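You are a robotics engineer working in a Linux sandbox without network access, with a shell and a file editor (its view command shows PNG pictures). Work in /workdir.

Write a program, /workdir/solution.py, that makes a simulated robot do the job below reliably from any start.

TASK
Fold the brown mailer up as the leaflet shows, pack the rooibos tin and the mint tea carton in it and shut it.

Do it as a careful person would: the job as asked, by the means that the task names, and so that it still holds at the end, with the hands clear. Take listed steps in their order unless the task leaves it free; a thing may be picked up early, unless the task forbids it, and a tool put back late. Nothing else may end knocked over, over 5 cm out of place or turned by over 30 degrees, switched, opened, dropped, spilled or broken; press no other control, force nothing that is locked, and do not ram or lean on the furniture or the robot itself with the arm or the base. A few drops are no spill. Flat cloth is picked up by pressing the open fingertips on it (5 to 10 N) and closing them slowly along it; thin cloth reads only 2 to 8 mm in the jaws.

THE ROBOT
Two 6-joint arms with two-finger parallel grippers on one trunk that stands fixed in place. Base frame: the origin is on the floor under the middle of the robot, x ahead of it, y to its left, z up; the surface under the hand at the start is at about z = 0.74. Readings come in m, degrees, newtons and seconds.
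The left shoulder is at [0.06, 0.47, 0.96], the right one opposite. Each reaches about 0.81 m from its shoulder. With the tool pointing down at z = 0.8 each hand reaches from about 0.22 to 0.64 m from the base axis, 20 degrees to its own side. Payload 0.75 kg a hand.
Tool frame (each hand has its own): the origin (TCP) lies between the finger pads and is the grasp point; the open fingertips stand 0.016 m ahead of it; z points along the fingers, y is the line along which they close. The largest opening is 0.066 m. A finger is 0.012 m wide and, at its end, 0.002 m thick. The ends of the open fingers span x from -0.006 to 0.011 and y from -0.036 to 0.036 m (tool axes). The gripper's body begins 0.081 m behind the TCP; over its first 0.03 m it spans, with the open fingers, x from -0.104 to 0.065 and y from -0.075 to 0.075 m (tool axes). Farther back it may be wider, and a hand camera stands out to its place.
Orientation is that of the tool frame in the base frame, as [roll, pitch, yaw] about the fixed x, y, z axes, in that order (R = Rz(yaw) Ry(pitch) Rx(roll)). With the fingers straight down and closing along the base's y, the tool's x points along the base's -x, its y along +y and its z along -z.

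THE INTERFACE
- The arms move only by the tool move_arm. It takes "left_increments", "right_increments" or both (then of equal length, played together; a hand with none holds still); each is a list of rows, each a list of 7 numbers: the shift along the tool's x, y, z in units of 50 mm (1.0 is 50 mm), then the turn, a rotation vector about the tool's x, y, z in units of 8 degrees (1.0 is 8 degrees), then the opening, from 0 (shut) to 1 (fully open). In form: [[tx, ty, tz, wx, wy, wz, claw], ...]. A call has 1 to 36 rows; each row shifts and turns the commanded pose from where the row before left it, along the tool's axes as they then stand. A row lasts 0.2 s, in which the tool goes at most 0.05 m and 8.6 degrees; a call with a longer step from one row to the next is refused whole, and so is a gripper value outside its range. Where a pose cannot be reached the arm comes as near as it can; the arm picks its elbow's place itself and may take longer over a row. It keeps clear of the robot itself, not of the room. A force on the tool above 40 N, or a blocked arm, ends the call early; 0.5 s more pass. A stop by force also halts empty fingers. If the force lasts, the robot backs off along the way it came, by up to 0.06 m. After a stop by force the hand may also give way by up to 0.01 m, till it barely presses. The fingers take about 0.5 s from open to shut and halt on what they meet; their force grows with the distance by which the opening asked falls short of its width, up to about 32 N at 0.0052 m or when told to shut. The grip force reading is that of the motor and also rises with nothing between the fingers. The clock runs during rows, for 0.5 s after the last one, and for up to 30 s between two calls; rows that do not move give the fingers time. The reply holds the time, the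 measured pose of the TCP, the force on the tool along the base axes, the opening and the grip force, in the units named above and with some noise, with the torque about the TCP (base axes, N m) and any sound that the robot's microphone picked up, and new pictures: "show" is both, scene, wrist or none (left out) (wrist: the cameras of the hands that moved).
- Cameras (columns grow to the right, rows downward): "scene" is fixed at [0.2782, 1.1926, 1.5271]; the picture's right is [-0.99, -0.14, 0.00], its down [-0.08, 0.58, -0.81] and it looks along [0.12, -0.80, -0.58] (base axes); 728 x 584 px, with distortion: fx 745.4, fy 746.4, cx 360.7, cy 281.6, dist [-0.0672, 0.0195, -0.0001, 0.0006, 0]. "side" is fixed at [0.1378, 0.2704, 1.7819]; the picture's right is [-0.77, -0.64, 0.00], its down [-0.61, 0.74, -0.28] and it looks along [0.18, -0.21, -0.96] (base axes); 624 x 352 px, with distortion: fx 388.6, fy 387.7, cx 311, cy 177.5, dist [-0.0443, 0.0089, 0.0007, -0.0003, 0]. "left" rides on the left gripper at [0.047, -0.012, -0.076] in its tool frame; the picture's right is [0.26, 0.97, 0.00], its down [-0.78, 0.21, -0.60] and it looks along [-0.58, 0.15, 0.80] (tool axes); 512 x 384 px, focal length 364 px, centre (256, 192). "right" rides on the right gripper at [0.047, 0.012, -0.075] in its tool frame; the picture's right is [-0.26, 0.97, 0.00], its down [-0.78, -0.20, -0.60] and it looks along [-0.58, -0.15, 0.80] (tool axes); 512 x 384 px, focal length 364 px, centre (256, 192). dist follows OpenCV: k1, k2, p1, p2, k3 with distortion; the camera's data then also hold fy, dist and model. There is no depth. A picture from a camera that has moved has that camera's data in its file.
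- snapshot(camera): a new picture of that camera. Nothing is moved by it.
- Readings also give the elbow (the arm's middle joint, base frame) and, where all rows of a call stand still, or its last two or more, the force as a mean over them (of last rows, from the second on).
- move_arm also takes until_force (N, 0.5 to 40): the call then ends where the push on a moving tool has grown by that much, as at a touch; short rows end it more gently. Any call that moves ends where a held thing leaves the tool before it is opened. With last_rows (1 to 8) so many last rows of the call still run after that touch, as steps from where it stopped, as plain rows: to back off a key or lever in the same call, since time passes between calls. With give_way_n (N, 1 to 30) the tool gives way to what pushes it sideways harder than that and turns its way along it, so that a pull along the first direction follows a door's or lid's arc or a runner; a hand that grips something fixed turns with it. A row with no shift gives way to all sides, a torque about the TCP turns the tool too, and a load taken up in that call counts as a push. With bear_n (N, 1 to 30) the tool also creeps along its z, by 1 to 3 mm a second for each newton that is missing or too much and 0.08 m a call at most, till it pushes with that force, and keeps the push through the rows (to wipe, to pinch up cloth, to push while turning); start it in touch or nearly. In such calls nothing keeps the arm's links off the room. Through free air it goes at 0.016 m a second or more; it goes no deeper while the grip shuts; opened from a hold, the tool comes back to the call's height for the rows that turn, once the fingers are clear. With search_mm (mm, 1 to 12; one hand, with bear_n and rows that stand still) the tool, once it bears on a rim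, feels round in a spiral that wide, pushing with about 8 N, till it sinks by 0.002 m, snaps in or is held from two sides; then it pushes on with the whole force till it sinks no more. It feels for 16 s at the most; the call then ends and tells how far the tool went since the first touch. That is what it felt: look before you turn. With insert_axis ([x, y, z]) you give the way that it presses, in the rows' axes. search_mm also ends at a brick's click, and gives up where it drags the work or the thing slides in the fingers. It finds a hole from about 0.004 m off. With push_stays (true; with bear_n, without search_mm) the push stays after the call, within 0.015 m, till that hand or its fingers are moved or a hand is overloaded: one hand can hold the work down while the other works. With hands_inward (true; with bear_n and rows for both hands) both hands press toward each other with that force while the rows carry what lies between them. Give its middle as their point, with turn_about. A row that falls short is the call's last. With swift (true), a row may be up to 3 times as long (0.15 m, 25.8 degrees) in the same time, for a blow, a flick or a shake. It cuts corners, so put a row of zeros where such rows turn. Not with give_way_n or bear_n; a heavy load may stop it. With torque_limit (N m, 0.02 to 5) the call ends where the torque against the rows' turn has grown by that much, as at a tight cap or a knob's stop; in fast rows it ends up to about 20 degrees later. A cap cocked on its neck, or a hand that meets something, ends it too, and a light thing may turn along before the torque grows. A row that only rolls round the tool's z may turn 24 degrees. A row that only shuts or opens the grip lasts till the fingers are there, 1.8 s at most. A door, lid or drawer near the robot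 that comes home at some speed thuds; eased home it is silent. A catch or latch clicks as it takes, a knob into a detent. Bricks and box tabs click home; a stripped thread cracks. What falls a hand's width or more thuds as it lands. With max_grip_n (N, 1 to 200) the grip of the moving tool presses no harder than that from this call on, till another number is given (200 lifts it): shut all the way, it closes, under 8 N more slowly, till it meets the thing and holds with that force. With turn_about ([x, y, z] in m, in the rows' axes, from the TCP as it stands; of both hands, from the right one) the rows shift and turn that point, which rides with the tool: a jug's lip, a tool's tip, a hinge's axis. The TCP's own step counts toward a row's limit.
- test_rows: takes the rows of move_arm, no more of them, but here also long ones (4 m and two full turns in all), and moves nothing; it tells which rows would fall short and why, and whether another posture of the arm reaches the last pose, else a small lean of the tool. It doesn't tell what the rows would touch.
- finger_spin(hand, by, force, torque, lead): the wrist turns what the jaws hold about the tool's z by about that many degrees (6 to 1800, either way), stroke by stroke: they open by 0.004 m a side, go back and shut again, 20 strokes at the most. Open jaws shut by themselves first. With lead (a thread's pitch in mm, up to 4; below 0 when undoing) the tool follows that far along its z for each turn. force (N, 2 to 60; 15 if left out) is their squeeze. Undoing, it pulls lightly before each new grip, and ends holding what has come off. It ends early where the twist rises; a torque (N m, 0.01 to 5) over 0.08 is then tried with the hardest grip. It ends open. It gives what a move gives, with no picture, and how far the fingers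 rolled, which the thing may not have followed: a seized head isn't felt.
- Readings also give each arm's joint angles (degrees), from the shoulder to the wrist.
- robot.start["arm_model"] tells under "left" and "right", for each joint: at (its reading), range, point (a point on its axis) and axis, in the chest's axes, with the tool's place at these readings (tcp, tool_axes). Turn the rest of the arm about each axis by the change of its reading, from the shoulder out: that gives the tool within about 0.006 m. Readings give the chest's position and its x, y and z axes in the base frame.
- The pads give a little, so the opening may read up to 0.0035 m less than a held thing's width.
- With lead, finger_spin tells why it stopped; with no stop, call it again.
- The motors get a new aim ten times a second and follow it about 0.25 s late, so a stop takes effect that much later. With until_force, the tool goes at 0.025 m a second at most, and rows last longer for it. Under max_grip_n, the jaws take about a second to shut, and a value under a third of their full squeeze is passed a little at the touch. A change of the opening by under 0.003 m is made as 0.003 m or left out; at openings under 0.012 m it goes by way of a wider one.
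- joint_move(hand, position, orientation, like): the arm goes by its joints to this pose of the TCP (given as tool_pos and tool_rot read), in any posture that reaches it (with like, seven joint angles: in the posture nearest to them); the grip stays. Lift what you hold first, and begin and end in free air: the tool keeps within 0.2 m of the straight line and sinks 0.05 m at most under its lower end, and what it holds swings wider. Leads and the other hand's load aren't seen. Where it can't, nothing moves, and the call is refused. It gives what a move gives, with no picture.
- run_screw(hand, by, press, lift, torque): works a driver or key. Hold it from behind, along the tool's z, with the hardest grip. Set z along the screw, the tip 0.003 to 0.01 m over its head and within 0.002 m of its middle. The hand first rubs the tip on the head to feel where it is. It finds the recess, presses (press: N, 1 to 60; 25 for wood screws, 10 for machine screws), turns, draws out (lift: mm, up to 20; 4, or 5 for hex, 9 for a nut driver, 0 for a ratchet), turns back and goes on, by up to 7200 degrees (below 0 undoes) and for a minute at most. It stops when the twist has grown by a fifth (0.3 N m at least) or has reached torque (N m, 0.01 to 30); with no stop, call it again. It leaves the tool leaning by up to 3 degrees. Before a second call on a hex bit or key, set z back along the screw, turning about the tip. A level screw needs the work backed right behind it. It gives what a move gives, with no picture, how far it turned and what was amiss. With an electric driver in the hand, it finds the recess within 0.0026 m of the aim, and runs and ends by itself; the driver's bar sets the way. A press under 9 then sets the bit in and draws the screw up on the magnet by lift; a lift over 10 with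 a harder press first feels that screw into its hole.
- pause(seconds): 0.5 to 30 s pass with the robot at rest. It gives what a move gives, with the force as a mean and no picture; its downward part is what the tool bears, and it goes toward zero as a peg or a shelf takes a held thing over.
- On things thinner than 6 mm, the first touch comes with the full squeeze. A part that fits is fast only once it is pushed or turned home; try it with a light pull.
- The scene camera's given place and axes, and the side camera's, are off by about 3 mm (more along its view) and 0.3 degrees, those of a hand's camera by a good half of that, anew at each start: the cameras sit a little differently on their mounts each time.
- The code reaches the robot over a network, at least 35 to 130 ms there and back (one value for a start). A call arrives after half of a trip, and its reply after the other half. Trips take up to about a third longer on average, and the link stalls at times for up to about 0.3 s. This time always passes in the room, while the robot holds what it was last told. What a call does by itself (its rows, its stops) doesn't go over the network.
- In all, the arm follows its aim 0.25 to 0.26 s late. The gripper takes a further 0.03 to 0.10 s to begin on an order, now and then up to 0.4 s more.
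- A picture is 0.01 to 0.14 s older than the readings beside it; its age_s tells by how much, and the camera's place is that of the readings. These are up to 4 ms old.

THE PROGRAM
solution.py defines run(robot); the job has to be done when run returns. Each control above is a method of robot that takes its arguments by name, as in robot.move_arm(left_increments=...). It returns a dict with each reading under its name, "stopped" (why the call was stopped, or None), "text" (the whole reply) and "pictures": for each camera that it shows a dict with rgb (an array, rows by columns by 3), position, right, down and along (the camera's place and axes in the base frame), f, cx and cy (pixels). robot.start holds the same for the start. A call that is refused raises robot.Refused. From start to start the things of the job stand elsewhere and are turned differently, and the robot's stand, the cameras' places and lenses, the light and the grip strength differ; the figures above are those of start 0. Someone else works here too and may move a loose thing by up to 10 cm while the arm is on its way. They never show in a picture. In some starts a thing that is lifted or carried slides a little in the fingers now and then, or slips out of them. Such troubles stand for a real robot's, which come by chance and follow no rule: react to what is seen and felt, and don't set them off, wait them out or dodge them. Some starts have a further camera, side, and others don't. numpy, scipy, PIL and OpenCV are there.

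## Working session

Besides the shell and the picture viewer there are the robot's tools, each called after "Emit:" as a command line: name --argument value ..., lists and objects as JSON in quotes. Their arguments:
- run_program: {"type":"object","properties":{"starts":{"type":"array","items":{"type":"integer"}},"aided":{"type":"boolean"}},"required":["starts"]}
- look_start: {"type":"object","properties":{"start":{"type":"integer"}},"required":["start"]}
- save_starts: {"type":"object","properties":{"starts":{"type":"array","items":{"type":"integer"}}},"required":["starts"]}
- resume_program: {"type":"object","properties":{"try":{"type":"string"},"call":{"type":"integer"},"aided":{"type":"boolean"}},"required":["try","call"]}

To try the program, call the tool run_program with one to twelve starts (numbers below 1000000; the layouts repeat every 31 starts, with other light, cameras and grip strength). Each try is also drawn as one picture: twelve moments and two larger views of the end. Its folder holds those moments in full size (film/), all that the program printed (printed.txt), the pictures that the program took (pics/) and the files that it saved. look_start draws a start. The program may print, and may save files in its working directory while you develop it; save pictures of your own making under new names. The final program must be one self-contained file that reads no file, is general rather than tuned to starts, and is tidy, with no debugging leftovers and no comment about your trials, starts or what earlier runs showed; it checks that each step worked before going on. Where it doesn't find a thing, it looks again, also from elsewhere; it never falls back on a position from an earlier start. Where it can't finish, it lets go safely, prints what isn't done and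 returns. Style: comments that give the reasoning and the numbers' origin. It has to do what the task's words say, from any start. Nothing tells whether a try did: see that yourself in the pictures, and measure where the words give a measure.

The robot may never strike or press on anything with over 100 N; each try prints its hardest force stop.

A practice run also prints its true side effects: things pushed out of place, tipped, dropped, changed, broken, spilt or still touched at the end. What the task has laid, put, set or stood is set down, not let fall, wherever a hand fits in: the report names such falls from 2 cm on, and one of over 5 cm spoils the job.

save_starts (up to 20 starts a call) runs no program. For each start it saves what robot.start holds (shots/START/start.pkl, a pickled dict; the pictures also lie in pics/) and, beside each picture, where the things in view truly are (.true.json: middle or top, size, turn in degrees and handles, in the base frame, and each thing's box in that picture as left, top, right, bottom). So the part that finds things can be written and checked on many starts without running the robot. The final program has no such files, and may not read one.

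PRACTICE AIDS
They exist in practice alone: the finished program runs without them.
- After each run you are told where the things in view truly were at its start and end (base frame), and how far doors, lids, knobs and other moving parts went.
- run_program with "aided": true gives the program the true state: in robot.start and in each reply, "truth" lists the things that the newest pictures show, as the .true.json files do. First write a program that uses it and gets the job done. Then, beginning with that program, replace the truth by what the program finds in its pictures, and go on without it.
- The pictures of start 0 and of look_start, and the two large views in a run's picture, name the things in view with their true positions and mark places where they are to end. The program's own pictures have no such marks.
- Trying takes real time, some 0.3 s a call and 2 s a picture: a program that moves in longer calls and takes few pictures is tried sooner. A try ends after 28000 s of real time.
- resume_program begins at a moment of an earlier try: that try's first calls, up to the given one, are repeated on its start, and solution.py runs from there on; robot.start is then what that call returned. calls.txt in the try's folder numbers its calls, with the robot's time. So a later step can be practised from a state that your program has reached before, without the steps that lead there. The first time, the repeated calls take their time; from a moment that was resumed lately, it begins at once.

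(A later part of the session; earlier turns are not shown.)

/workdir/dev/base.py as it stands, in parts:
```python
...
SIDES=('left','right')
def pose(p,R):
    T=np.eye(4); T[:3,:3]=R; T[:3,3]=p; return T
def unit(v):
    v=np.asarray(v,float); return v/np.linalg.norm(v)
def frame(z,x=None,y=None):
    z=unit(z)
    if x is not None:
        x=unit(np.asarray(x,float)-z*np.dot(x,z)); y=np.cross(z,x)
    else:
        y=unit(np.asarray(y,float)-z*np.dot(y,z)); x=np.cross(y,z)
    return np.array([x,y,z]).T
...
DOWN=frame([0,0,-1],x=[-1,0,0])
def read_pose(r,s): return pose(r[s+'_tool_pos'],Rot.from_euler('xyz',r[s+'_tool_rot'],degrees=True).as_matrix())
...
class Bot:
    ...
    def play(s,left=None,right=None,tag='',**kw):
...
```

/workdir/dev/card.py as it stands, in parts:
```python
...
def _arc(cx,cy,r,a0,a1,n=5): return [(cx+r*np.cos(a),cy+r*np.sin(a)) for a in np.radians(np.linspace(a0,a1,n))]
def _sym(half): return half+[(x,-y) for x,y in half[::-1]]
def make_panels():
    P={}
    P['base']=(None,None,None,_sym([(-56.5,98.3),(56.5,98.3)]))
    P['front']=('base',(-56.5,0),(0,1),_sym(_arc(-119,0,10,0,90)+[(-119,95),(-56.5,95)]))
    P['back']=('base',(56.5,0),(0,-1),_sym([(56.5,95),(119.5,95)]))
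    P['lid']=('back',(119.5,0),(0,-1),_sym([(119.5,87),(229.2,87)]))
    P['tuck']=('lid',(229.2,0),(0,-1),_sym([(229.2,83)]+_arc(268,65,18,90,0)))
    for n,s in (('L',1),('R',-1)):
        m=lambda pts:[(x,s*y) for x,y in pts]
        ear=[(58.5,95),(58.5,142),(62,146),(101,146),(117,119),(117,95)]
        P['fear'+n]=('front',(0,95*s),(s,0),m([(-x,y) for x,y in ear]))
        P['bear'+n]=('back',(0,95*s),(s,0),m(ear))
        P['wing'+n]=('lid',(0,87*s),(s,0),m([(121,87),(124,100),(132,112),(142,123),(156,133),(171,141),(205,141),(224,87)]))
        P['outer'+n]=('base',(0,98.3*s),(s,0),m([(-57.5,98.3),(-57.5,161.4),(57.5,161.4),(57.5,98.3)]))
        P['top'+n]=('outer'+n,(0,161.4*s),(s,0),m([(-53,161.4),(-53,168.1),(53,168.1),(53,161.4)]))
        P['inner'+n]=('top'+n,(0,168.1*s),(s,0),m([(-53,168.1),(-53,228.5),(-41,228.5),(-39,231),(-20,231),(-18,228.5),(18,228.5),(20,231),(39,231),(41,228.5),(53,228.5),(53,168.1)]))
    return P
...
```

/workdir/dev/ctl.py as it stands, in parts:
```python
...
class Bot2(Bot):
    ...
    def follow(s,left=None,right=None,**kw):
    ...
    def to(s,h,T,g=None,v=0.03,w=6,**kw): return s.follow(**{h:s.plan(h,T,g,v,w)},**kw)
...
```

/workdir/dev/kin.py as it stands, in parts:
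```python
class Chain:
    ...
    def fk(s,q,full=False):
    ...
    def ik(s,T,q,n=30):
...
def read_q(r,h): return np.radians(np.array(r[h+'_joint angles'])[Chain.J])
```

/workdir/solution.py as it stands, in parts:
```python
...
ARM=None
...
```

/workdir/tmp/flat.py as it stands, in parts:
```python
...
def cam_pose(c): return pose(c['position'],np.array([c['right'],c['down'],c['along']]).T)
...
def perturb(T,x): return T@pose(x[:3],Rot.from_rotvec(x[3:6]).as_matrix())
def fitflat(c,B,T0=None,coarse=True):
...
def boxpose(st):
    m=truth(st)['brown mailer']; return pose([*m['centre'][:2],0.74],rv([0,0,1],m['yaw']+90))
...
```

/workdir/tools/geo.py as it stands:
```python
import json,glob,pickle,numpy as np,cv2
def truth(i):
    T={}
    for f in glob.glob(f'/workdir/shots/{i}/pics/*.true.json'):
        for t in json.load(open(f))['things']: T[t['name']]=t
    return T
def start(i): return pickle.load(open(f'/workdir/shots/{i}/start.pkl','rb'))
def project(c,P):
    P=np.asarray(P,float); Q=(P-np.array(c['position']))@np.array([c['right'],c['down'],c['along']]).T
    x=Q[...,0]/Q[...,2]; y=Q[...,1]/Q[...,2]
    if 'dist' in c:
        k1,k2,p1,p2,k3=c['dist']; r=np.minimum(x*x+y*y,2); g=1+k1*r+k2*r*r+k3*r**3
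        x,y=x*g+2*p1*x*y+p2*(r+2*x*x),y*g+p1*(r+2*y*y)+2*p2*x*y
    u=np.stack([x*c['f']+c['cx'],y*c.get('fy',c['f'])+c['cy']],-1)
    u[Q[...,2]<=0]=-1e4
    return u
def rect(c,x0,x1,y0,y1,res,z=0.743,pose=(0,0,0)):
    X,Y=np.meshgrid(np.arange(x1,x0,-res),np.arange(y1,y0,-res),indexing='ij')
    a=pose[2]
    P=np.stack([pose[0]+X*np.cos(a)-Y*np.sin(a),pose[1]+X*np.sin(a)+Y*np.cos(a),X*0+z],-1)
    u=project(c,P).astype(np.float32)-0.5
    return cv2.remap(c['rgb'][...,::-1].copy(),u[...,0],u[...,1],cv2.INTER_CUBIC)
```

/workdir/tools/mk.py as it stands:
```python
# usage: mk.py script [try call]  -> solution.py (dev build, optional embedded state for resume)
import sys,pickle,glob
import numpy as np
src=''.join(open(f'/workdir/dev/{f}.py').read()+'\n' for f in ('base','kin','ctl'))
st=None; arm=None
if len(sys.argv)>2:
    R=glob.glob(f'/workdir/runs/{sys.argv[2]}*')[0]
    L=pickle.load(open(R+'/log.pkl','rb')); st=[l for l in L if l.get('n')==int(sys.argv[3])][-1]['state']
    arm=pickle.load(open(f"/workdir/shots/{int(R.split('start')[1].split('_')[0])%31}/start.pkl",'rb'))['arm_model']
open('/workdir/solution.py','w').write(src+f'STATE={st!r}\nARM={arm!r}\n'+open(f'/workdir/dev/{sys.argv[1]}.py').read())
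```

```bash
cd /workdir && grep -c ODD runs/011_start*/out.txt; python3 - <<'EOF'
s=open('dev/card.py').read()
s=s.replace("P['lid']=('back',(119.5,0),(0,-1),_sym([(119.5,87),(229.2,87)]))","P['lid']=('back',(119.5,0),(0,-1),_sym([(119.5,88),(229.2,88)]))")
s=s.replace("[(229.2,83)]+_arc(268,65,18,90,0)","[(229.2,83.3)]+_arc(268,65.3,18,90,0)")
s=s.replace("ear=[(58.5,95),(58.5,142),(62,146),(101,146),(117,119),(117,95)]","ear=[(59,95),(59,142.7),(63,146.6),(101,146.6),(115.6,120.5),(117.5,95)]")
s=s.replace("[(121,87),(124,100),(132,112),(142,123),(156,133),(171,141),(205,141),(224,87)]","[(121.7,88),(126,101),(137.5,115.7),(152.5,130),(168.7,141.3),(204.5,141.3),(223,88)]")
s=s.replace("[(-53,161.4),(-53,168.1),(53,168.1),(53,161.4)]","[(-53.3,161.4),(-53.1,168.1),(53.1,168.1),(53.3,161.4)]")
s=s.replace("[(-53,168.1),(-53,228.5),(-41,228.5),(-39,231),(-20,231),(-18,228.5),(18,228.5),(20,231),(39,231),(41,228.5),(53,228.5),(53,168.1)]","[(-53.1,168.1),(-51,228.6),(-40,228.6),(-38,231.6),(-21,231.6),(-19,228.6),(19,228.6),(21,231.6),(38,231.6),(40,228.6),(51,228.6),(53.1,168.1)]")
open('dev/card.py','w').write(s)
EOF
cat > tmp/cal2.py <<'EOF'
exec(open('/workdir/tmp/flat.py').read().split("if __name__")[0])
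from scipy.optimize import least_squares
st=int(sys.argv[1]); S=start(st); B=boxpose(st)
L=[l for l in pickle.load(open(f'runs/011_start{st}/log.pkl','rb')) if l['tag']=='view' and l['r']['pictures']]
OUT={}
for h in SIDES:
    s=1 if h=='left' else -1
    ch=Chain(S['arm_model'][h]); X=pose([.047,-.0124*s,-.0752],frame([-.577,.153*s,.802],x=[.256*s,.967,0]))
    V=[l for l in L if h in l['r']['pictures']]; D=[]
    for l in V:
        r=l['r']; c=r['pictures'][h]; Cm=cam_pose(c); U,_,W=np.linalg.svd(Cm[:3,:3]); Cm[:3,:3]=U@W
        q=ch.ik(Cm@np.linalg.inv(X),read_q(r,h)); D.append(dict(q=q,c=c,r=r,state=pickle.loads(l['state'])))
    sig=np.r_[[.05]*6,[.002]*3,[.004]*3]; x=np.zeros(12)
    pred=lambda x,d:perturb(ch.fk(d['q']+x[:6])@X,x[6:12])
    def err(x,d):
        E=np.linalg.inv(d['T'])@pred(x,d); return np.r_[E[:3,3],Rot.from_matrix(E[:3,:3]).as_rotvec()]
    def solve(D,x):
        f=lambda y:np.r_[np.concatenate([np.linalg.cholesky(np.linalg.inv(d['C']+np.diag([.002**2]*3+[.01**2]*3))).T@err(y*sig,d) for d in D]),y]
        return least_squares(f,x/sig,loss='cauchy').x*sig
    for k,d in enumerate(D):
        d['T'],_,d['C'],res=fitflat(d['c'],B,pred(x,d),coarse=True); d['res']=res
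        if k in (3,8,20): x=solve(D[:k+1],x)
    x=solve(D,x)
    for d in D:
        T,_,C,res=fitflat(d['c'],B,pred(x,d),coarse=False)
        if (abs(res[1])<1).sum()>(abs(d['res'][1])<1).sum(): d['T'],d['C'],d['res']=T,C,res
    x=solve(D,x); print(h,np.degrees(x[:6]).round(2),(x[6:9]*1e3).round(1),np.degrees(x[9:]).round(2))
    for d in D:
        e=err(x,d); print(np.degrees(d['q']).round(0),(e[:3]*1e3).round(1),np.degrees(e[3:]).round(1),len(d['res'][1]),(abs(d['res'][1])<1).mean().round(2))
    OUT[h]=(D,X,x)
pickle.dump(OUT,open(f'tmp/cal{st}.pkl','wb'))
EOF
(python3 tmp/cal2.py 5 > tmp/o5.txt &  python3 tmp/cal2.py 23 > tmp/o23.txt; wait); head -46 tmp/o23.txt; grep -E "left|right" tmp/o5.txt tmp/o23.txt
```

```text
runs/011_start23/out.txt:0
runs/011_start5/out.txt:0
left [ 1.06  0.91 -1.54 -3.92  2.29 -0.07] [1.3 0.7 3.9] [ 0.21 -0.11 -0.09]
[ 59.  44.  57.  -6.  77. 104.] [ 1.1 -0.3 -0.1] [0.1 0.2 0.1] 254 0.91
[48. 18. 97. 26. 80. 25.] [ 0.8 -3.4  0. ] [-0.6 -0.1  0.3] 216 0.99
[ 58.  20. 105.  -7.  59.  17.] [-0.7  0.3 -0.9] [-0.  -0.1 -0.1] 314 0.76
[ 45.  20. 105.  14.  57. -41.] [-0.7  1.  -1. ] [ 0.1 -0.   0.1] 409 0.94
[ 31.  27.  85.   7.  74. -83.] [ 0.7 -1.  -0.5] [-0.1 -0.1  0. ] 491 0.91
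[  50.   47.   47.  -34.   91. -117.] [-0.3  0.1  3.6] [-0.2  0.  -0. ] 282 0.8
[ 76.  50.  42. -28. 116. -51.] [-4.1  3.4  0.5] [ 0.4  0.1 -0.1] 338 0.92
[ 50.  21.  89.  -7.  95. -31.] [-1.5  0.1 -1. ] [ 0.   0.4 -0. ] 303 0.92
[ 54.  50.  64. -22.  88.  31.] [ 3.5 -1.4  0.4] [-0.  -1.1 -0.6] 150 0.79
[ 55.  31.  77.   6.  94. -31.] [-6.5 -2.4  0.9] [-0.3  1.1  0.4] 234 0.95
[ 43.  20.  95.   7.  71. -28.] [-0.3  1.  -1.7] [0.1 0.1 0.1] 419 0.89
[ 35.  46.  70.  16.  72. -59.] [ 0.9 -1.9  0.9] [-0.  -0.4  0. ] 256 0.87
[ 55.  23.  92. -10.  92. -42.] [-3.5  1.   0.6] [0.2 0.7 0.1] 203 0.92
[  47.   30.   82.    4.   66. -108.] [-2.2  2.4 -0. ] [0.3 0.2 0.2] 198 0.93
[ 46.  16. 100.  -6.  71. -60.] [-1.   0.5 -1.3] [-0.   0.3  0. ] 293 0.96
[ 28.  20. 107.  30.  63. -39.] [ 1.8  1.2 -1.6] [ 0.1 -0.3  0.1] 409 0.84
[ 35.  21. 112.  43.  67. -47.] [ 0.6 -0.2 -0.8] [ 0.1 -0.3  0.3] 292 0.97
[ 35.  32.  83.  -2.  67. -63.] [-0.5 -4.3  2.5] [-0.9  0.2 -0.5] 142 0.89
[ 54.  27.  96. -28.  63. -89.] [-0.6 -2.9  0.5] [-0.9  0.4 -0.1] 236 0.92
[ 41.  36.  65.  -3.  97. -65.] [ 0.5 -0.5  0.6] [ 0.1 -0.1 -0. ] 356 0.87
[ 48.  27.  92. -10.  55. -41.] [ 0.6 -1.4  1. ] [-0.4 -0.1 -0.1] 323 0.82
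[ 61. -10. 138. -32.  41. -43.] [ 1.9  2.9 -2.7] [ 0.2  0.3 -0.1] 461 0.94
[ 48.  25. 100.   8.  59. -30.] [-0.5  0.5 -0.4] [ 0.1 -0.   0. ] 237 0.92
[ 47.   5. 122.   7.  52. -10.] [-0.3  0.7 -1. ] [-0.2  0.   0.1] 439 0.85
[ 52.  19. 102.   9.  69.   7.] [-0.7 -1.3 -0.1] [-0.3  0.   0.1] 275 0.88
[ 35.  20.  96.  -1.  64. -71.] [ 1.7 -0.8 -0.1] [-0.1 -0.1 -0.1] 382 0.84
[ 48.  35.  76.   2.  69. -95.] [-1.7  1.2  0.4] [0.2 0.1 0.2] 273 0.93
[  60.   51.   60.  -27.   69. -108.] [-0.8  3.1  2.2] [ 0.4  0.1 -0.3] 82 0.95
[  47.   43.   75.   -6.   50. -124.] [-1.7  0.5  1.6] [-0.1  0.3 -0.1] 113 0.8
[  31.   37.   87.    9.   64. -131.] [-0.6 -1.5  0.8] [-0.1 -0.1  0. ] 218 0.95
[ 37.  21. 104. -11.  46. -51.] [ 1.7 -1.4  1.2] [-0.3 -0.  -0.3] 180 0.84
[54. 34. 76. -8. 86. 10.] [ 5.1 -1.6 -1.1] [-0.3 -1.2 -0.4] 225 0.9
[ 35.  12. 114.  27.  59. -53.] [ 0.2  0.5 -0.9] [-0.1 -0.2  0.2] 472 0.92
[ 53.  11. 116.  -2.  53.  28.] [ 0.   1.  -0.6] [-0.  -0.1  0.1] 312 0.82
[ 29.  24. 105.   7.  36. -70.] [ 1.6 -1.8  1.9] [-0.5 -0.2 -0.2] 329 0.87
[ 50.  23.  87.  -9.  72. -52.] [ 0.3 -1.6  0.6] [-0.4 -0.  -0. ] 432 0.88
[  40.   30.   80.   -7.   79. -101.] [ 1.  -0.4  0.3] [ 0.1 -0.2 -0.1] 307 0.9
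[ 41.  13. 111.  -3.  53. -76.] [ 0.   0.9 -0.8] [0.2 0.2 0.2] 340 0.87
[ 49.  25. 102. -12.  49. -17.] [0.7 0.4 0.4] [-0.1 -0.  -0.1] 225 0.88
[ 33.   3. 120.   2.  55. -63.] [ 2.3  1.2 -2.3] [ 0.1 -0.  -0. ] 438 0.97
[ 48.  18. 102.  -0.  50. -95.] [-1.3  3.1 -0.6] [0.4 0.3 0.2] 248 0.96
[  32.   21.  101.   -0.   47. -115.] [ 0.1 -0.9 -0.5] [-0.1  0.1  0. ] 319 0.87
[  55.   44.   63.    2.   73. -135.] [-1.1  3.3  3.4] [0.4 0.  0.1] 154 0.95
[  33.   23.  110.   20.   31. -148.] [-0.3 -0.2 -0.7] [-0.1  0.1  0.2] 292 0.91
[  36.   35.   87.    5.   54. -137.] [-1.  -0.3  0.5] [0.1 0.  0.1] 264 0.89
tmp/o5.txt:left [-0.21  0.36 -0.54 -0.02  1.01 -2.96] [0.4 1.3 0.3] [ 0.09 -0.05 -0.03]
tmp/o5.txt:right [ 1.32 -0.49  0.81 -1.74 -2.13 -0.62] [ 0.7 -0.5  4.2] [-0.03  0.07  0.03]
tmp/o23.txt:left [ 1.06  0.91 -1.54 -3.92  2.29 -0.07] [1.3 0.7 3.9] [ 0.21 -0.11 -0.09]
tmp/o23.txt:right [ 0.04 -1.25  1.88  2.22 -3.48  3.72] [-0.4 -1.   1.9] [-0.02  0.1   0.09]
```

```bash
cd /workdir && cat > tmp/cal3.py <<'EOF'
exec(open('/workdir/tmp/flat.py').read().split("if __name__")[0])
from scipy.optimize import least_squares
def grav(ch,q):
    T,J,P=ch.fk(q,True)
    ms=[(1,0.8,(P[1]+P[2])/2),(2,0.9,(P[2]+P[4])/2),(5,0.8,T[:3,3]-0.11*T[:3,2]-0.01*T[:3,0])]
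    return np.array([sum(J[3:,j]@np.cross(p-P[j],[0,0,-9.81*m]) for k,m,p in ms if k>=j) for j in range(6)])
for st in (5,23):
  OUT=pickle.load(open(f'tmp/cal{st}.pkl','rb')); S=start(st)
  for h in SIDES:
    D,X,x0=OUT[h]; ch=Chain(S['arm_model'][h])
    # linearise
    rows=[]
    for d in D:
        q=d['q']; T,J,P=ch.fk(q+x0[:6],True); Tc=perturb(T@X,x0[6:]); R=Tc[:3,:3]
        E=np.linalg.inv(Tc)@d['T']; e=np.r_[E[:3,3],Rot.from_matrix(E[:3,:3]).as_rotvec()]
        Jq=np.vstack([R.T@(J[:3]+np.cross(J[3:].T,Tc[:3,3]-T[:3,3]).T),R.T@J[3:]])
        g=grav(ch,q); Z=np.zeros((3,3))
        lk=np.array([unit(P[2]-P[1]),unit(P[4]-P[2])]).T
        terms=dict(off=(Jq,[.05]*6),mount=(np.eye(6),[.002]*3+[.004]*3),
          base=(np.vstack([np.c_[R.T,R.T@np.cross([0,0,1],Tc[:3,3]-[.33,0,0])],np.c_[Z,R.T@[0,0,1]]]),[.001,.001,.0005,.006]),
          sag=(Jq*g,[.005,.005,.005,.03,.03,.03]),lash=(Jq*np.tanh(g/.04),[.01]*6),dir=(Jq*d['state']['dir'][h],[.01]*6),
          sin=(np.c_[Jq*np.sin(q),Jq*np.cos(q)],[.02]*12),link=(np.vstack([R.T@lk,np.zeros((3,2))]),[.004]*2),gain=(Jq*q,[.02]*6))
        rows.append((e,terms,d['C'],Jq,Tc))
    for names in (['off','mount','base'],['sag'],['lash'],['dir'],['sin'],['link'],['gain'],['sag','dir'],['sag','dir','lash','link']):
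        if names[0]!='off': names=['off','mount','base']+names
        sig=np.concatenate([rows[0][1][n][1] for n in names]); pri=np.zeros(len(sig)); pri[:12]=x0
        W=[np.linalg.cholesky(np.linalg.inv(r[2]*1.0+np.diag([.0003**2]*3+[.001**2]*3))).T for r in rows]
        A=[np.hstack([r[1][n][0] for n in names]) for r in rows]; w=np.ones(len(rows))
        for it in range(10):
            AA=np.vstack([k*Wi@a for k,Wi,a in zip(w,W,A)]+[np.diag(1/sig)]); bb=np.concatenate([k*Wi@r[0] for k,Wi,r in zip(w,W,rows)]+[-pri/sig])
            x=np.linalg.lstsq(AA,bb,rcond=None)[0]; chi=np.array([np.sum((Wi@(r[0]-a@x))**2) for Wi,r,a in zip(W,rows,A)]); w=1/np.sqrt(1+chi/20)
        ee=np.array([r[0]-a@x for r,a in zip(rows,A)]); tip=ee[:,:3]+np.cross(ee[:,3:],[0,0,.2])
        print(st,h[0],names[3:],'chi med',np.median(chi).round(1),'aim rms',np.sqrt((tip**2).mean(0)).round(4)*1e3,(np.degrees(x[16:]).round(2) if 'link' not in names else (x[-2:]*1e3).round(1)) if len(names)>3 else '')
EOF
python3 tmp/cal3.py
```

```text
5 l [] chi med 10.9 aim rms [0.5 0.5 1. ] 
5 l ['sag'] chi med 9.5 aim rms [0.5 0.5 1. ] [-0.   -0.01  0.07 -0.26 -0.02 -0.06]
5 l ['lash'] chi med 10.1 aim rms [0.5 0.5 1. ] [ 0.   -0.01  0.01 -0.04  0.01  0.  ]
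5 l ['dir'] chi med 11.0 aim rms [0.5 0.5 1. ] [ 0.   -0.01 -0.01  0.01  0.    0.01]
5 l ['sin'] chi med 9.5 aim rms [0.5 0.5 0.9] [ 0.39 -0.49 -0.03  0.16  0.03 -0.01  0.58 -0.39  0.17  0.2   0.06  0.07]
5 l ['link'] chi med 8.5 aim rms [0.5 0.5 1. ] [-0.8 -0.8]
5 l ['gain'] chi med 8.0 aim rms [0.5 0.5 1. ] [-0.2  -0.18 -0.15  0.1  -0.03 -0.  ]
5 l ['sag', 'dir'] chi med 9.9 aim rms [0.5 0.5 1. ] [ 0.   -0.    0.05 -0.3  -0.01  0.13  0.   -0.01 -0.   -0.    0.01  0.02]
5 l ['sag', 'dir', 'lash', 'link'] chi med 8.5 aim rms [0.5 0.5 1. ] [-0.8 -1. ]
5 r [] chi med 11.7 aim rms [0.5 0.6 0.8] 
5 r ['sag'] chi med 11.2 aim rms [0.5 0.5 0.8] [-0.    0.    0.07  0.11  0.12 -0.69]
5 r ['lash'] chi med 11.4 aim rms [0.5 0.6 0.8] [-0.   -0.   -0.    0.02  0.03 -0.05]
5 r ['dir'] chi med 11.3 aim rms [0.5 0.6 0.8] [-0.01 -0.01 -0.02 -0.02 -0.02 -0.  ]
5 r ['sin'] chi med 7.0 aim rms [0.4 0.5 0.8] [ 0.17 -0.3   0.14 -0.08 -0.25 -0.04  0.3  -0.09  0.32 -0.02  0.16  0.03]
5 r ['link'] chi med 8.1 aim rms [0.4 0.5 0.8] [-2.1 -1.2]
5 r ['gain'] chi med 9.1 aim rms [0.5 0.5 0.8] [-0.08 -0.23 -0.29 -0.08 -0.22 -0.01]
5 r ['sag', 'dir'] chi med 10.9 aim rms [0.5 0.5 0.8] [ 0.   -0.    0.07  0.02  0.08 -0.75 -0.01 -0.01 -0.02 -0.02 -0.01 -0.  ]
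5 r ['sag', 'dir', 'lash', 'link'] chi med 8.8 aim rms [0.4 0.5 0.8] [-2.4 -0.9]
23 l [] chi med 8.3 aim rms [0.6 0.5 0.8] 
23 l ['sag'] chi med 8.3 aim rms [0.5 0.6 0.8] [-0.   -0.05  0.15  0.13 -0.    0.65]
23 l ['lash'] chi med 8.6 aim rms [0.6 0.5 0.8] [ 0.   -0.   -0.01  0.03  0.01  0.05]
23 l ['dir'] chi med 8.6 aim rms [0.6 0.6 0.8] [-0.01 -0.02 -0.01  0.01 -0.    0.01]
23 l ['sin'] chi med 7.5 aim rms [0.5 0.4 0.8] [-0.15 -0.47 -0.09  0.01 -0.09  0.05  0.21  0.11  0.19 -0.2  -0.06 -0.03]
23 l ['link'] chi med 8.7 aim rms [0.5 0.5 0.8] [-1.7  0.2]
23 l ['gain'] chi med 7.0 aim rms [0.5 0.4 0.8] [-0.26 -0.45 -0.16  0.03  0.04  0.01]
23 l ['sag', 'dir'] chi med 8.1 aim rms [0.5 0.6 0.8] [ 0.   -0.05  0.16  0.16 -0.1   0.7  -0.02 -0.01 -0.01  0.01 -0.    0.01]
23 l ['sag', 'dir', 'lash', 'link'] chi med 6.8 aim rms [0.5 0.5 0.8] [-1.2 -0.3]
23 r [] chi med 13.1 aim rms [0.6 0.6 1. ] 
23 r ['sag'] chi med 13.6 aim rms [0.6 0.6 1. ] [-0.   -0.02  0.16  0.04 -0.24 -1.51]
23 r ['lash'] chi med 13.7 aim rms [0.6 0.6 1. ] [-0.   -0.01  0.    0.01 -0.01 -0.09]
23 r ['dir'] chi med 13.1 aim rms [0.5 0.6 1. ] [-0.02 -0.03 -0.04 -0.02  0.01 -0.02]
23 r ['sin'] chi med 12.5 aim rms [0.4 0.6 0.9] [-0.05 -0.35 -0.15 -0.02 -0.04 -0.09  0.25  0.23  0.38  0.03  0.08 -0.  ]
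23 r ['link'] chi med 12.1 aim rms [0.4 0.5 0.9] [-3. -2.]
23 r ['gain'] chi med 13.4 aim rms [0.5 0.6 0.9] [-0.22 -0.4  -0.35 -0.02 -0.07 -0.05]
23 r ['sag', 'dir'] chi med 13.3 aim rms [0.5 0.6 1. ] [ 0.   -0.02  0.14 -0.01 -0.18 -1.75 -0.02 -0.02 -0.04 -0.02  0.   -0.02]
23 r ['sag', 'dir', 'lash', 'link'] chi med 11.8 aim rms [0.4 0.5 0.9] [-3.3 -2.3]
```

```bash
cd /workdir
cat > tmp/fr.py <<'EOF'
exec(open('/workdir/tmp/cal3.py').read().split("for st in")[0])
for st in (5,23):
  S=start(st); L=pickle.load(open(f'runs/011_start{st}/log.pkl','rb'))
  for h in SIDES:
    ch=Chain(S['arm_model'][h]); V=[l for l in L if l['tag']=='view' and h in l['r']['pictures']]
    E=[];Dr=[];G=[];Q=[]
    for l in V:
        r=l['r']; q=ch.ik(read_pose(r,h),read_q(r,h)); qc=ch.ik(l['cmd'][h],q); s=pickle.loads(l['state'])
        E.append(np.degrees(qc-q)); Dr.append(s['dir'][h]); G.append(grav(ch,q)); Q.append(q)
    E,Dr,G,Q=map(np.array,(E,Dr,G,Q))
    for j in range(6):
        o=''
        for d in (1,-1):
            m=Dr[:,j]==d; A=np.c_[np.ones(m.sum()),G[m,j]-G[:,j].mean()]; x=np.linalg.lstsq(A,E[m,j],rcond=None)[0]
            o+=f'  {d:+d}: {x[0]:6.2f} slope {x[1]:6.2f} sd {np.std(E[m,j]-A@x):.2f} [{E[m,j].min():.2f},{E[m,j].max():.2f}]'
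        print(st,h[0],j,f'g {G[:,j].mean():.2f}+-{G[:,j].std():.2f}',o)
    if st==5 and h=='left':
        for e,d,g in list(zip(E,Dr,G))[:25]: print(e.round(2),d,g.round(1))
EOF
python3 tmp/fr.py
```

```text
5 l 0 g 0.00+-0.00   +1:   0.26 slope   0.00 sd 0.12 [-0.00,0.45]  -1:  -0.08 slope   0.00 sd 0.20 [-0.52,0.23]
5 l 1 g 7.73+-1.00   +1:   0.70 slope  -0.14 sd 0.30 [-0.11,1.05]  -1:  -1.73 slope  -0.28 sd 0.21 [-2.05,-0.74]
5 l 2 g 3.36+-0.21   +1:   0.50 slope  -0.37 sd 0.28 [-0.45,0.92]  -1:  -0.27 slope   0.22 sd 0.53 [-1.42,0.65]
5 l 3 g -0.05+-0.15   +1:   0.00 slope  -0.22 sd 0.22 [-0.63,0.33]  -1:  -0.27 slope  -0.10 sd 0.30 [-1.13,0.45]
5 l 4 g 0.00+-0.13   +1:   0.00 slope   0.60 sd 0.36 [-0.70,0.93]  -1:  -0.37 slope   0.56 sd 0.20 [-0.81,0.24]
5 l 5 g 0.00+-0.02   +1:   0.27 slope  -7.28 sd 0.22 [-0.07,1.07]  -1:  -0.09 slope  -5.67 sd 0.27 [-0.57,0.53]
[ 0.42  0.99 -0.59  0.01  0.03  0.39] [ 1.  1. -1. -1.  1.  1.] [ 0.   8.8  3.5  0.1 -0.   0. ]
[-0.2  -1.87  0.82  0.12 -0.1  -0.31] [-1. -1.  1.  1.  1. -1.] [ 0.   7.3  2.8 -0.4 -0.3 -0. ]
[ 0.22  0.33  0.41 -0.17 -0.43 -0.07] [ 1.  1. -1. -1.  1.  1.] [0.  9.1 3.5 0.  0.  0. ]
[ 0.1  -1.43 -0.45  0.02  0.24  0.13] [ 1. -1.  1.  1. -1.  1.] [ 0.   7.6  3.7 -0.1  0.2 -0. ]
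[ 0.15  0.99 -1.42  0.45  0.93 -0.28] [ 1.  1. -1. -1.  1. -1.] [0.  9.  3.7 0.1 0.  0. ]
[-0.32 -1.55  0.92  0.33  0.27 -0.49] [-1. -1.  1.  1.  1. -1.] [ 0.   5.6  3.3 -0.2  0.1  0. ]
[-0.03  0.65 -0.17 -0.4  -0.18  0.05] [-1.  1. -1. -1.  1. -1.] [ 0.   6.4  3.  -0.3 -0.1  0. ]
[ 0.25  0.99 -0.75 -0.25  0.05  0.03] [ 1.  1. -1. -1.  1. -1.] [ 0.   7.8  3.4 -0.   0.   0. ]
[ 0.41  0.95 -0.73 -0.04  0.21 -0.15] [ 1.  1. -1.  1.  1. -1.] [ 0.   8.4  3.5 -0.1 -0.2  0. ]
[ 0.32 -1.46  0.54 -0.34 -0.55  0.47] [ 1. -1.  1. -1. -1.  1.] [ 0.   7.8  3.4  0.1  0.1 -0. ]
[-0.06  0.38  0.29  0.29 -0.24  0.03] [-1.  1. -1.  1.  1.  1.] [ 0.   8.7  3.3 -0.3 -0.2  0. ]
[ 0.11 -1.7   0.77  0.2  -0.31  0.05] [ 1. -1.  1. -1. -1.  1.] [ 0.   7.4  3.2 -0.1  0.   0. ]
[-0.41  1.05 -0.66 -0.42 -0.05 -0.46] [-1.  1. -1. -1.  1. -1.] [ 0.   7.7  3.5  0.  -0.   0. ]
[ 0.34 -1.72  0.79 -0.06 -0.39  0.31] [ 1. -1.  1.  1. -1.  1.] [ 0.   6.9  3.4 -0.1  0.   0. ]
[ 0.22  0.99 -0.6   0.23 -0.17 -0.14] [ 1.  1. -1.  1.  1. -1.] [ 0.   8.6  3.5 -0.1 -0.   0. ]
[-0.29  0.62  0.65 -0.13 -0.81 -0.28] [-1.  1.  1. -1. -1. -1.] [ 0.   8.9  3.5  0.   0.1 -0. ]
[-0.52 -1.93  0.39  0.04  0.55 -0.54] [-1. -1.  1.  1.  1. -1.] [ 0.   7.8  3.  -0.2 -0.1  0. ]
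[-0.   -1.38  0.46 -0.31 -0.29  0.07] [ 1. -1.  1. -1.  1.  1.] [ 0.   6.8  3.2  0.1  0.1 -0. ]
[ 0.33  0.25  0.65  0.11 -0.58  0.31] [ 1.  1. -1.  1.  1.  1.] [ 0.   8.5  3.5  0.1 -0.1 -0. ]
[-0.35 -0.74  0.22  0.26 -0.42 -0.57] [-1. -1.  1.  1. -1. -1.] [ 0.   5.9  3.1 -0.3  0.   0. ]
[-0.05  0.8  -0.79 -1.13 -0.09  0.53] [-1.  1. -1. -1. -1. -1.] [ 0.   6.8  3.1 -0.1  0.2 -0. ]
[ 0.37  0.86 -0.71 -0.1   0.34  0.2 ] [ 1.  1. -1. -1.  1.  1.] [ 0.   7.7  3.6  0.   0.  -0. ]
[-0.04  0.41  0.24 -0.13 -0.28 -0.3 ] [-1.  1. -1.  1.  1. -1.] [ 0.   9.4  3.4 -0.2 -0.3  0. ]
[ 0.15 -1.68  0.47 -0.32 -0.26  0.06] [ 1. -1.  1. -1. -1.  1.] [ 0.   7.8  3.4 -0.  -0.1  0. ]
[ 0.3  -1.15  0.33 -0.09 -0.36  0.22] [ 1. -1.  1. -1. -1.  1.] [ 0.   6.1  3.2 -0.   0.1 -0. ]
5 r 0 g 0.00+-0.00   +1:   0.16 slope   0.00 sd 0.18 [-0.25,0.61]  -1:  -0.09 slope   0.00 sd 0.15 [-0.33,0.32]
5 r 1 g 7.16+-1.37   +1:   0.71 slope  -0.41 sd 0.38 [-1.62,0.93]  -1:  -1.42 slope  -0.19 sd 0.25 [-1.86,-0.63]
5 r 2 g 3.15+-0.24   +1:   0.35 slope   0.17 sd 0.48 [-0.45,1.90]  -1:  -0.11 slope   1.92 sd 0.87 [-0.70,4.00]
5 r 3 g 0.00+-0.15   +1:   0.19 slope   0.84 sd 0.25 [-0.30,0.64]  -1:  -0.02 slope   0.11 sd 0.23 [-0.51,0.41]
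5 r 4 g -0.10+-0.15   +1:   0.04 slope  -0.14 sd 0.55 [-1.99,0.76]  -1:  -0.19 slope   0.09 sd 0.23 [-0.77,0.26]
5 r 5 g 0.01+-0.02   +1:   0.18 slope   4.35 sd 0.31 [-0.40,0.91]  -1:  -0.09 slope   3.60 sd 0.25 [-0.67,0.49]
23 l 0 g 0.00+-0.00   +1:   0.16 slope   0.00 sd 0.09 [-0.09,0.30]  -1:  -0.11 slope   0.00 sd 0.16 [-0.48,0.18]
23 l 1 g 6.98+-1.21   +1:   0.81 slope  -0.12 sd 0.19 [0.02,1.17]  -1:  -1.50 slope  -0.28 sd 0.08 [-1.94,-0.48]
23 l 2 g 3.22+-0.20   +1:   0.43 slope   0.16 sd 0.16 [0.00,0.67]  -1:  -0.43 slope  -0.26 sd 0.33 [-1.15,0.60]
23 l 3 g -0.03+-0.14   +1:   0.18 slope   0.83 sd 0.18 [-0.28,0.68]  -1:  -0.28 slope   0.52 sd 0.17 [-0.64,0.09]
23 l 4 g -0.03+-0.12   +1:   0.10 slope   0.01 sd 0.25 [-0.37,0.54]  -1:  -0.37 slope  -0.50 sd 0.19 [-0.91,-0.07]
23 l 5 g 0.00+-0.02   +1:   0.27 slope  -3.35 sd 0.31 [-0.32,0.70]  -1:  -0.06 slope   0.92 sd 0.20 [-0.48,0.28]
23 r 0 g 0.00+-0.00   +1:   0.11 slope   0.00 sd 0.07 [-0.05,0.23]  -1:  -0.12 slope   0.00 sd 0.12 [-0.38,0.07]
23 r 1 g 7.79+-1.21   +1:   0.50 slope  -0.18 sd 0.23 [-0.25,0.81]  -1:  -1.63 slope  -0.22 sd 0.17 [-1.92,-0.86]
23 r 2 g 3.37+-0.24   +1:   0.42 slope  -0.18 sd 0.27 [0.00,1.02]  -1:  -0.26 slope   0.21 sd 0.50 [-1.44,0.99]
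23 r 3 g -0.01+-0.16   +1:   0.08 slope   0.32 sd 0.20 [-0.39,0.41]  -1:  -0.08 slope  -0.27 sd 0.21 [-0.60,0.22]
23 r 4 g -0.01+-0.13   +1:   0.08 slope   0.04 sd 0.28 [-0.54,0.90]  -1:  -0.42 slope   0.90 sd 0.22 [-0.82,0.09]
23 r 5 g 0.00+-0.02   +1:   0.23 slope   2.45 sd 0.22 [-0.07,0.65]  -1:  -0.12 slope   0.98 sd 0.17 [-0.41,0.20]
```

```bash
cd /workdir && cat > dev/e7.py <<'EOF'
def job(b):
    h='left'; c=b.chain[h]
    T=pose([0.33,0.1,0.82],DOWN); b.to(h,T); b.follow(left=[(T,1)]*3)
    q0=c.ik(b.cmd[h],b.qd[h]); q=q0.copy()
    def go(q,tag): b.play(left=[(c.fk(q),1)],tag=tag)
    for j,step,n in ((1,.2,16),(2,.15,12),(0,.1,8),(4,.15,8),(3,.15,8),(5,.15,8)):
        for d,m in ((1,n//2+2),(-1,n+2),(1,n)):
            for k in range(m): q[j]+=np.radians(d*step); go(q,f'j{j}')
    for k in range(6): go(q,'rest')
    for d in (-1,1,-1,1):
        q[1]+=np.radians(2.2*d); go(q,'flip'); go(q,'flip')
    for d in (-1,1,-1,1):
        P=[]
        for k in range(5): q[1]+=np.radians(2.2*d/5); P.append((c.fk(q),1))
        b.play(left=P,tag='soft'); go(q,'soft')
EOF
python3 tools/mk.py e7
```

```text
(no output)
```

Emit:
run_program --starts '[5]' --aided true

```text
start 5: the program ran to its end; ended at 173 s after 198 calls; force stops 0; side effects: none; picture: runs/012_start5/film.png
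truly, at the start (base frame, m): brown mailer middle [0.319, -0.059, 0.741], turned -86.0 degrees; rooibos tin middle [0.387, 0.291, 0.749], turned 49.0 degrees; brown mailer inside top [0.323, -0.059, 0.743], turned -86.0 degrees; mint tea carton middle [0.462, -0.34, 0.749], turned 59.0 degrees; brown mailer right back ear middle [0.413, -0.173, 0.741], turned to 0.0 degrees (shut 90.0, open 0.0); brown mailer right outer wall middle [0.327, -0.189, 0.741], turned to -0.0 degrees (shut 90.0, open 0.0); brown mailer right wall top middle [0.33, -0.224, 0.741], turned to 0.0 degrees (shut 90.0, open 0.0); brown mailer left wall top middle [0.307, 0.105, 0.741], turned to 0.0 degrees (shut 90.0, open 0.0); brown mailer left outer wall middle [0.31, 0.07, 0.741], turned to -0.0 degrees (shut 90.0, open 0.0); brown mailer left back ear middle [0.397, 0.066, 0.741], turned to 0.0 degrees (shut 90.0, open 0.0); brown mailer left inner wall middle [0.305, 0.139, 0.741], turned to 0.0 degrees (shut 90.0, open 0.0); brown mailer right inner wall middle [0.332, -0.258, 0.741], turned to 0.0 degrees (shut 90.0, open 0.0); brown mailer right lid wing middle [0.501, -0.157, 0.741], turned to 0.0 degrees (shut 90.0, open 0.0); brown mailer right front ear middle [0.24, -0.185, 0.741], turned to -0.0 degrees (shut 90.0, open 0.0); brown mailer back wall middle [0.407, -0.053, 0.741], turned to -0.0 degrees (shut 90.0, open 0.0); brown mailer left front ear middle [0.224, 0.054, 0.741], turned to -0.0 degrees (shut 90.0, open 0.0)
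truly, at the end (base frame, m): brown mailer middle [0.319, -0.059, 0.741], turned -86.0 degrees; rooibos tin middle [0.387, 0.291, 0.749], turned 49.0 degrees; brown mailer inside top [0.323, -0.059, 0.743], turned -86.0 degrees; mint tea carton middle [0.462, -0.34, 0.749], turned 59.0 degrees; brown mailer left wall top middle [0.307, 0.105, 0.741], turned to 0.0 degrees (shut 90.0, open 0.0); brown mailer left inner wall middle [0.305, 0.139, 0.741], turned to 0.0 degrees (shut 90.0, open 0.0); brown mailer left outer wall middle [0.31, 0.07, 0.741], turned to -0.0 degrees (shut 90.0, open 0.0); brown mailer left back ear middle [0.397, 0.066, 0.741], turned to 0.0 degrees (shut 90.0, open 0.0); brown mailer left front ear middle [0.224, 0.054, 0.741], turned to -0.0 degrees (shut 90.0, open 0.0); brown mailer left lid wing middle [0.485, 0.063, 0.741], turned to 0.0 degrees (shut 90.0, open 0.0); brown mailer back wall middle [0.407, -0.053, 0.741], turned to -0.0 degrees (shut 90.0, open 0.0); brown mailer front wall middle [0.231, -0.065, 0.741], turned to 0.0 degrees (shut 90.0, open 0.0); brown mailer lid middle [0.493, -0.047, 0.741], turned to -0.0 degrees (shut 90.0, open 0.0); brown mailer right back ear middle [0.413, -0.173, 0.741], turned to 0.0 degrees (shut 90.0, open 0.0); brown mailer right outer wall middle [0.327, -0.189, 0.741], turned to -0.0 degrees (shut 90.0, open 0.0); brown mailer right wall top middle [0.33, -0.224, 0.741], turned to 0.0 degrees (shut 90.0, open 0.0)
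truly, parts that move: brown mailer right back ear turns from 90 (shut) to 0 (open) degrees: 0 at the start, 0 to 0 on the way, 0 at the end; brown mailer right outer wall turns from 90 (shut) to 0 (open) degrees: -0 at the start, -0 to -0 on the way, -0 at the end; brown mailer right wall top turns from 90 (shut) to 0 (open) degrees: 0 at the start, 0 to 0 on the way, 0 at the end; brown mailer left wall top turns from 90 (shut) to 0 (open) degrees: 0 at the start, 0 to 0 on the way, 0 at the end; brown mailer left outer wall turns from 90 (shut) to 0 (open) degrees: -0 at the start, -0 to -0 on the way, -0 at the end; brown mailer left back ear turns from 90 (shut) to 0 (open) degrees: 0 at the start, 0 to 0 on the way, 0 at the end; brown mailer left inner wall turns from 90 (shut) to 0 (open) degrees: 0 at the start, 0 to 0 on the way, 0 at the end; brown mailer right inner wall turns from 90 (shut) to 0 (open) degrees: 0 at the start, 0 to 0 on the way, 0 at the end
```

```bash
cd /workdir && cat > tools/plot.py <<'EOF'
import numpy as np,cv2
COL=[(0,0,255),(0,160,0),(255,0,0),(0,160,200),(200,0,200),(160,160,0),(0,0,0)]
def plot(series,w=1400,h=200,title='',x=None):
    im=np.full((h,w,3),255,np.uint8); A=np.concatenate([np.ravel(s) for s in series]); lo,hi=np.nanmin(A),np.nanmax(A); hi+=1e-9
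    Y=lambda v:(h-12-(np.asarray(v)-lo)/(hi-lo)*(h-24))
    if lo<0<hi: cv2.line(im,(0,int(Y(0))),(w,int(Y(0))),(200,200,200))
    for k,s in enumerate(series):
        X=np.linspace(50,w-10,len(s)) if x is None else 50+(np.asarray(x[k])-min(map(np.min,x)))/(max(map(np.max,x))-min(map(np.min,x)))*(w-60)
        P=np.c_[X,Y(s)].astype(np.int32); cv2.polylines(im,[P],False,COL[k%7],1,cv2.LINE_AA)
        for p in P: cv2.circle(im,tuple(map(int,p)),2,COL[k%7],-1)
    cv2.putText(im,f'{hi:.2f}',(0,14),0,.45,(0,0,0)); cv2.putText(im,f'{lo:.2f}',(0,h-6),0,.45,(0,0,0)); cv2.putText(im,title,(w//2,14),0,.5,(0,0,0)); cv2.rectangle(im,(0,0),(w-1,h-1),(0,0,0))
    return im
EOF
cat > tmp/t.py <<'EOF'
exec(open('/workdir/tmp/cal3.py').read().split("for st in")[0])
from plot import plot
S=start(5); h='left'; ch=Chain(S['arm_model'][h]); L=pickle.load(open('runs/012_start5/log.pkl','rb'))[1:]
Q=[];C=[]
for l in L:
    r=l['r']; q=ch.ik(read_pose(r,h),read_q(r,h)); Q.append(q); C.append(ch.ik(l['cmd'][h],q))
Q=np.degrees(Q); C=np.degrees(C)
cv2.imwrite('tmp/m.png',np.vstack([plot([C[:,j]-C[0,j],Q[:,j]-C[0,j]],title=f'j{j}',h=190) for j in range(6)]))
EOF
python3 tmp/t.py
```

```text
(no output)
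```

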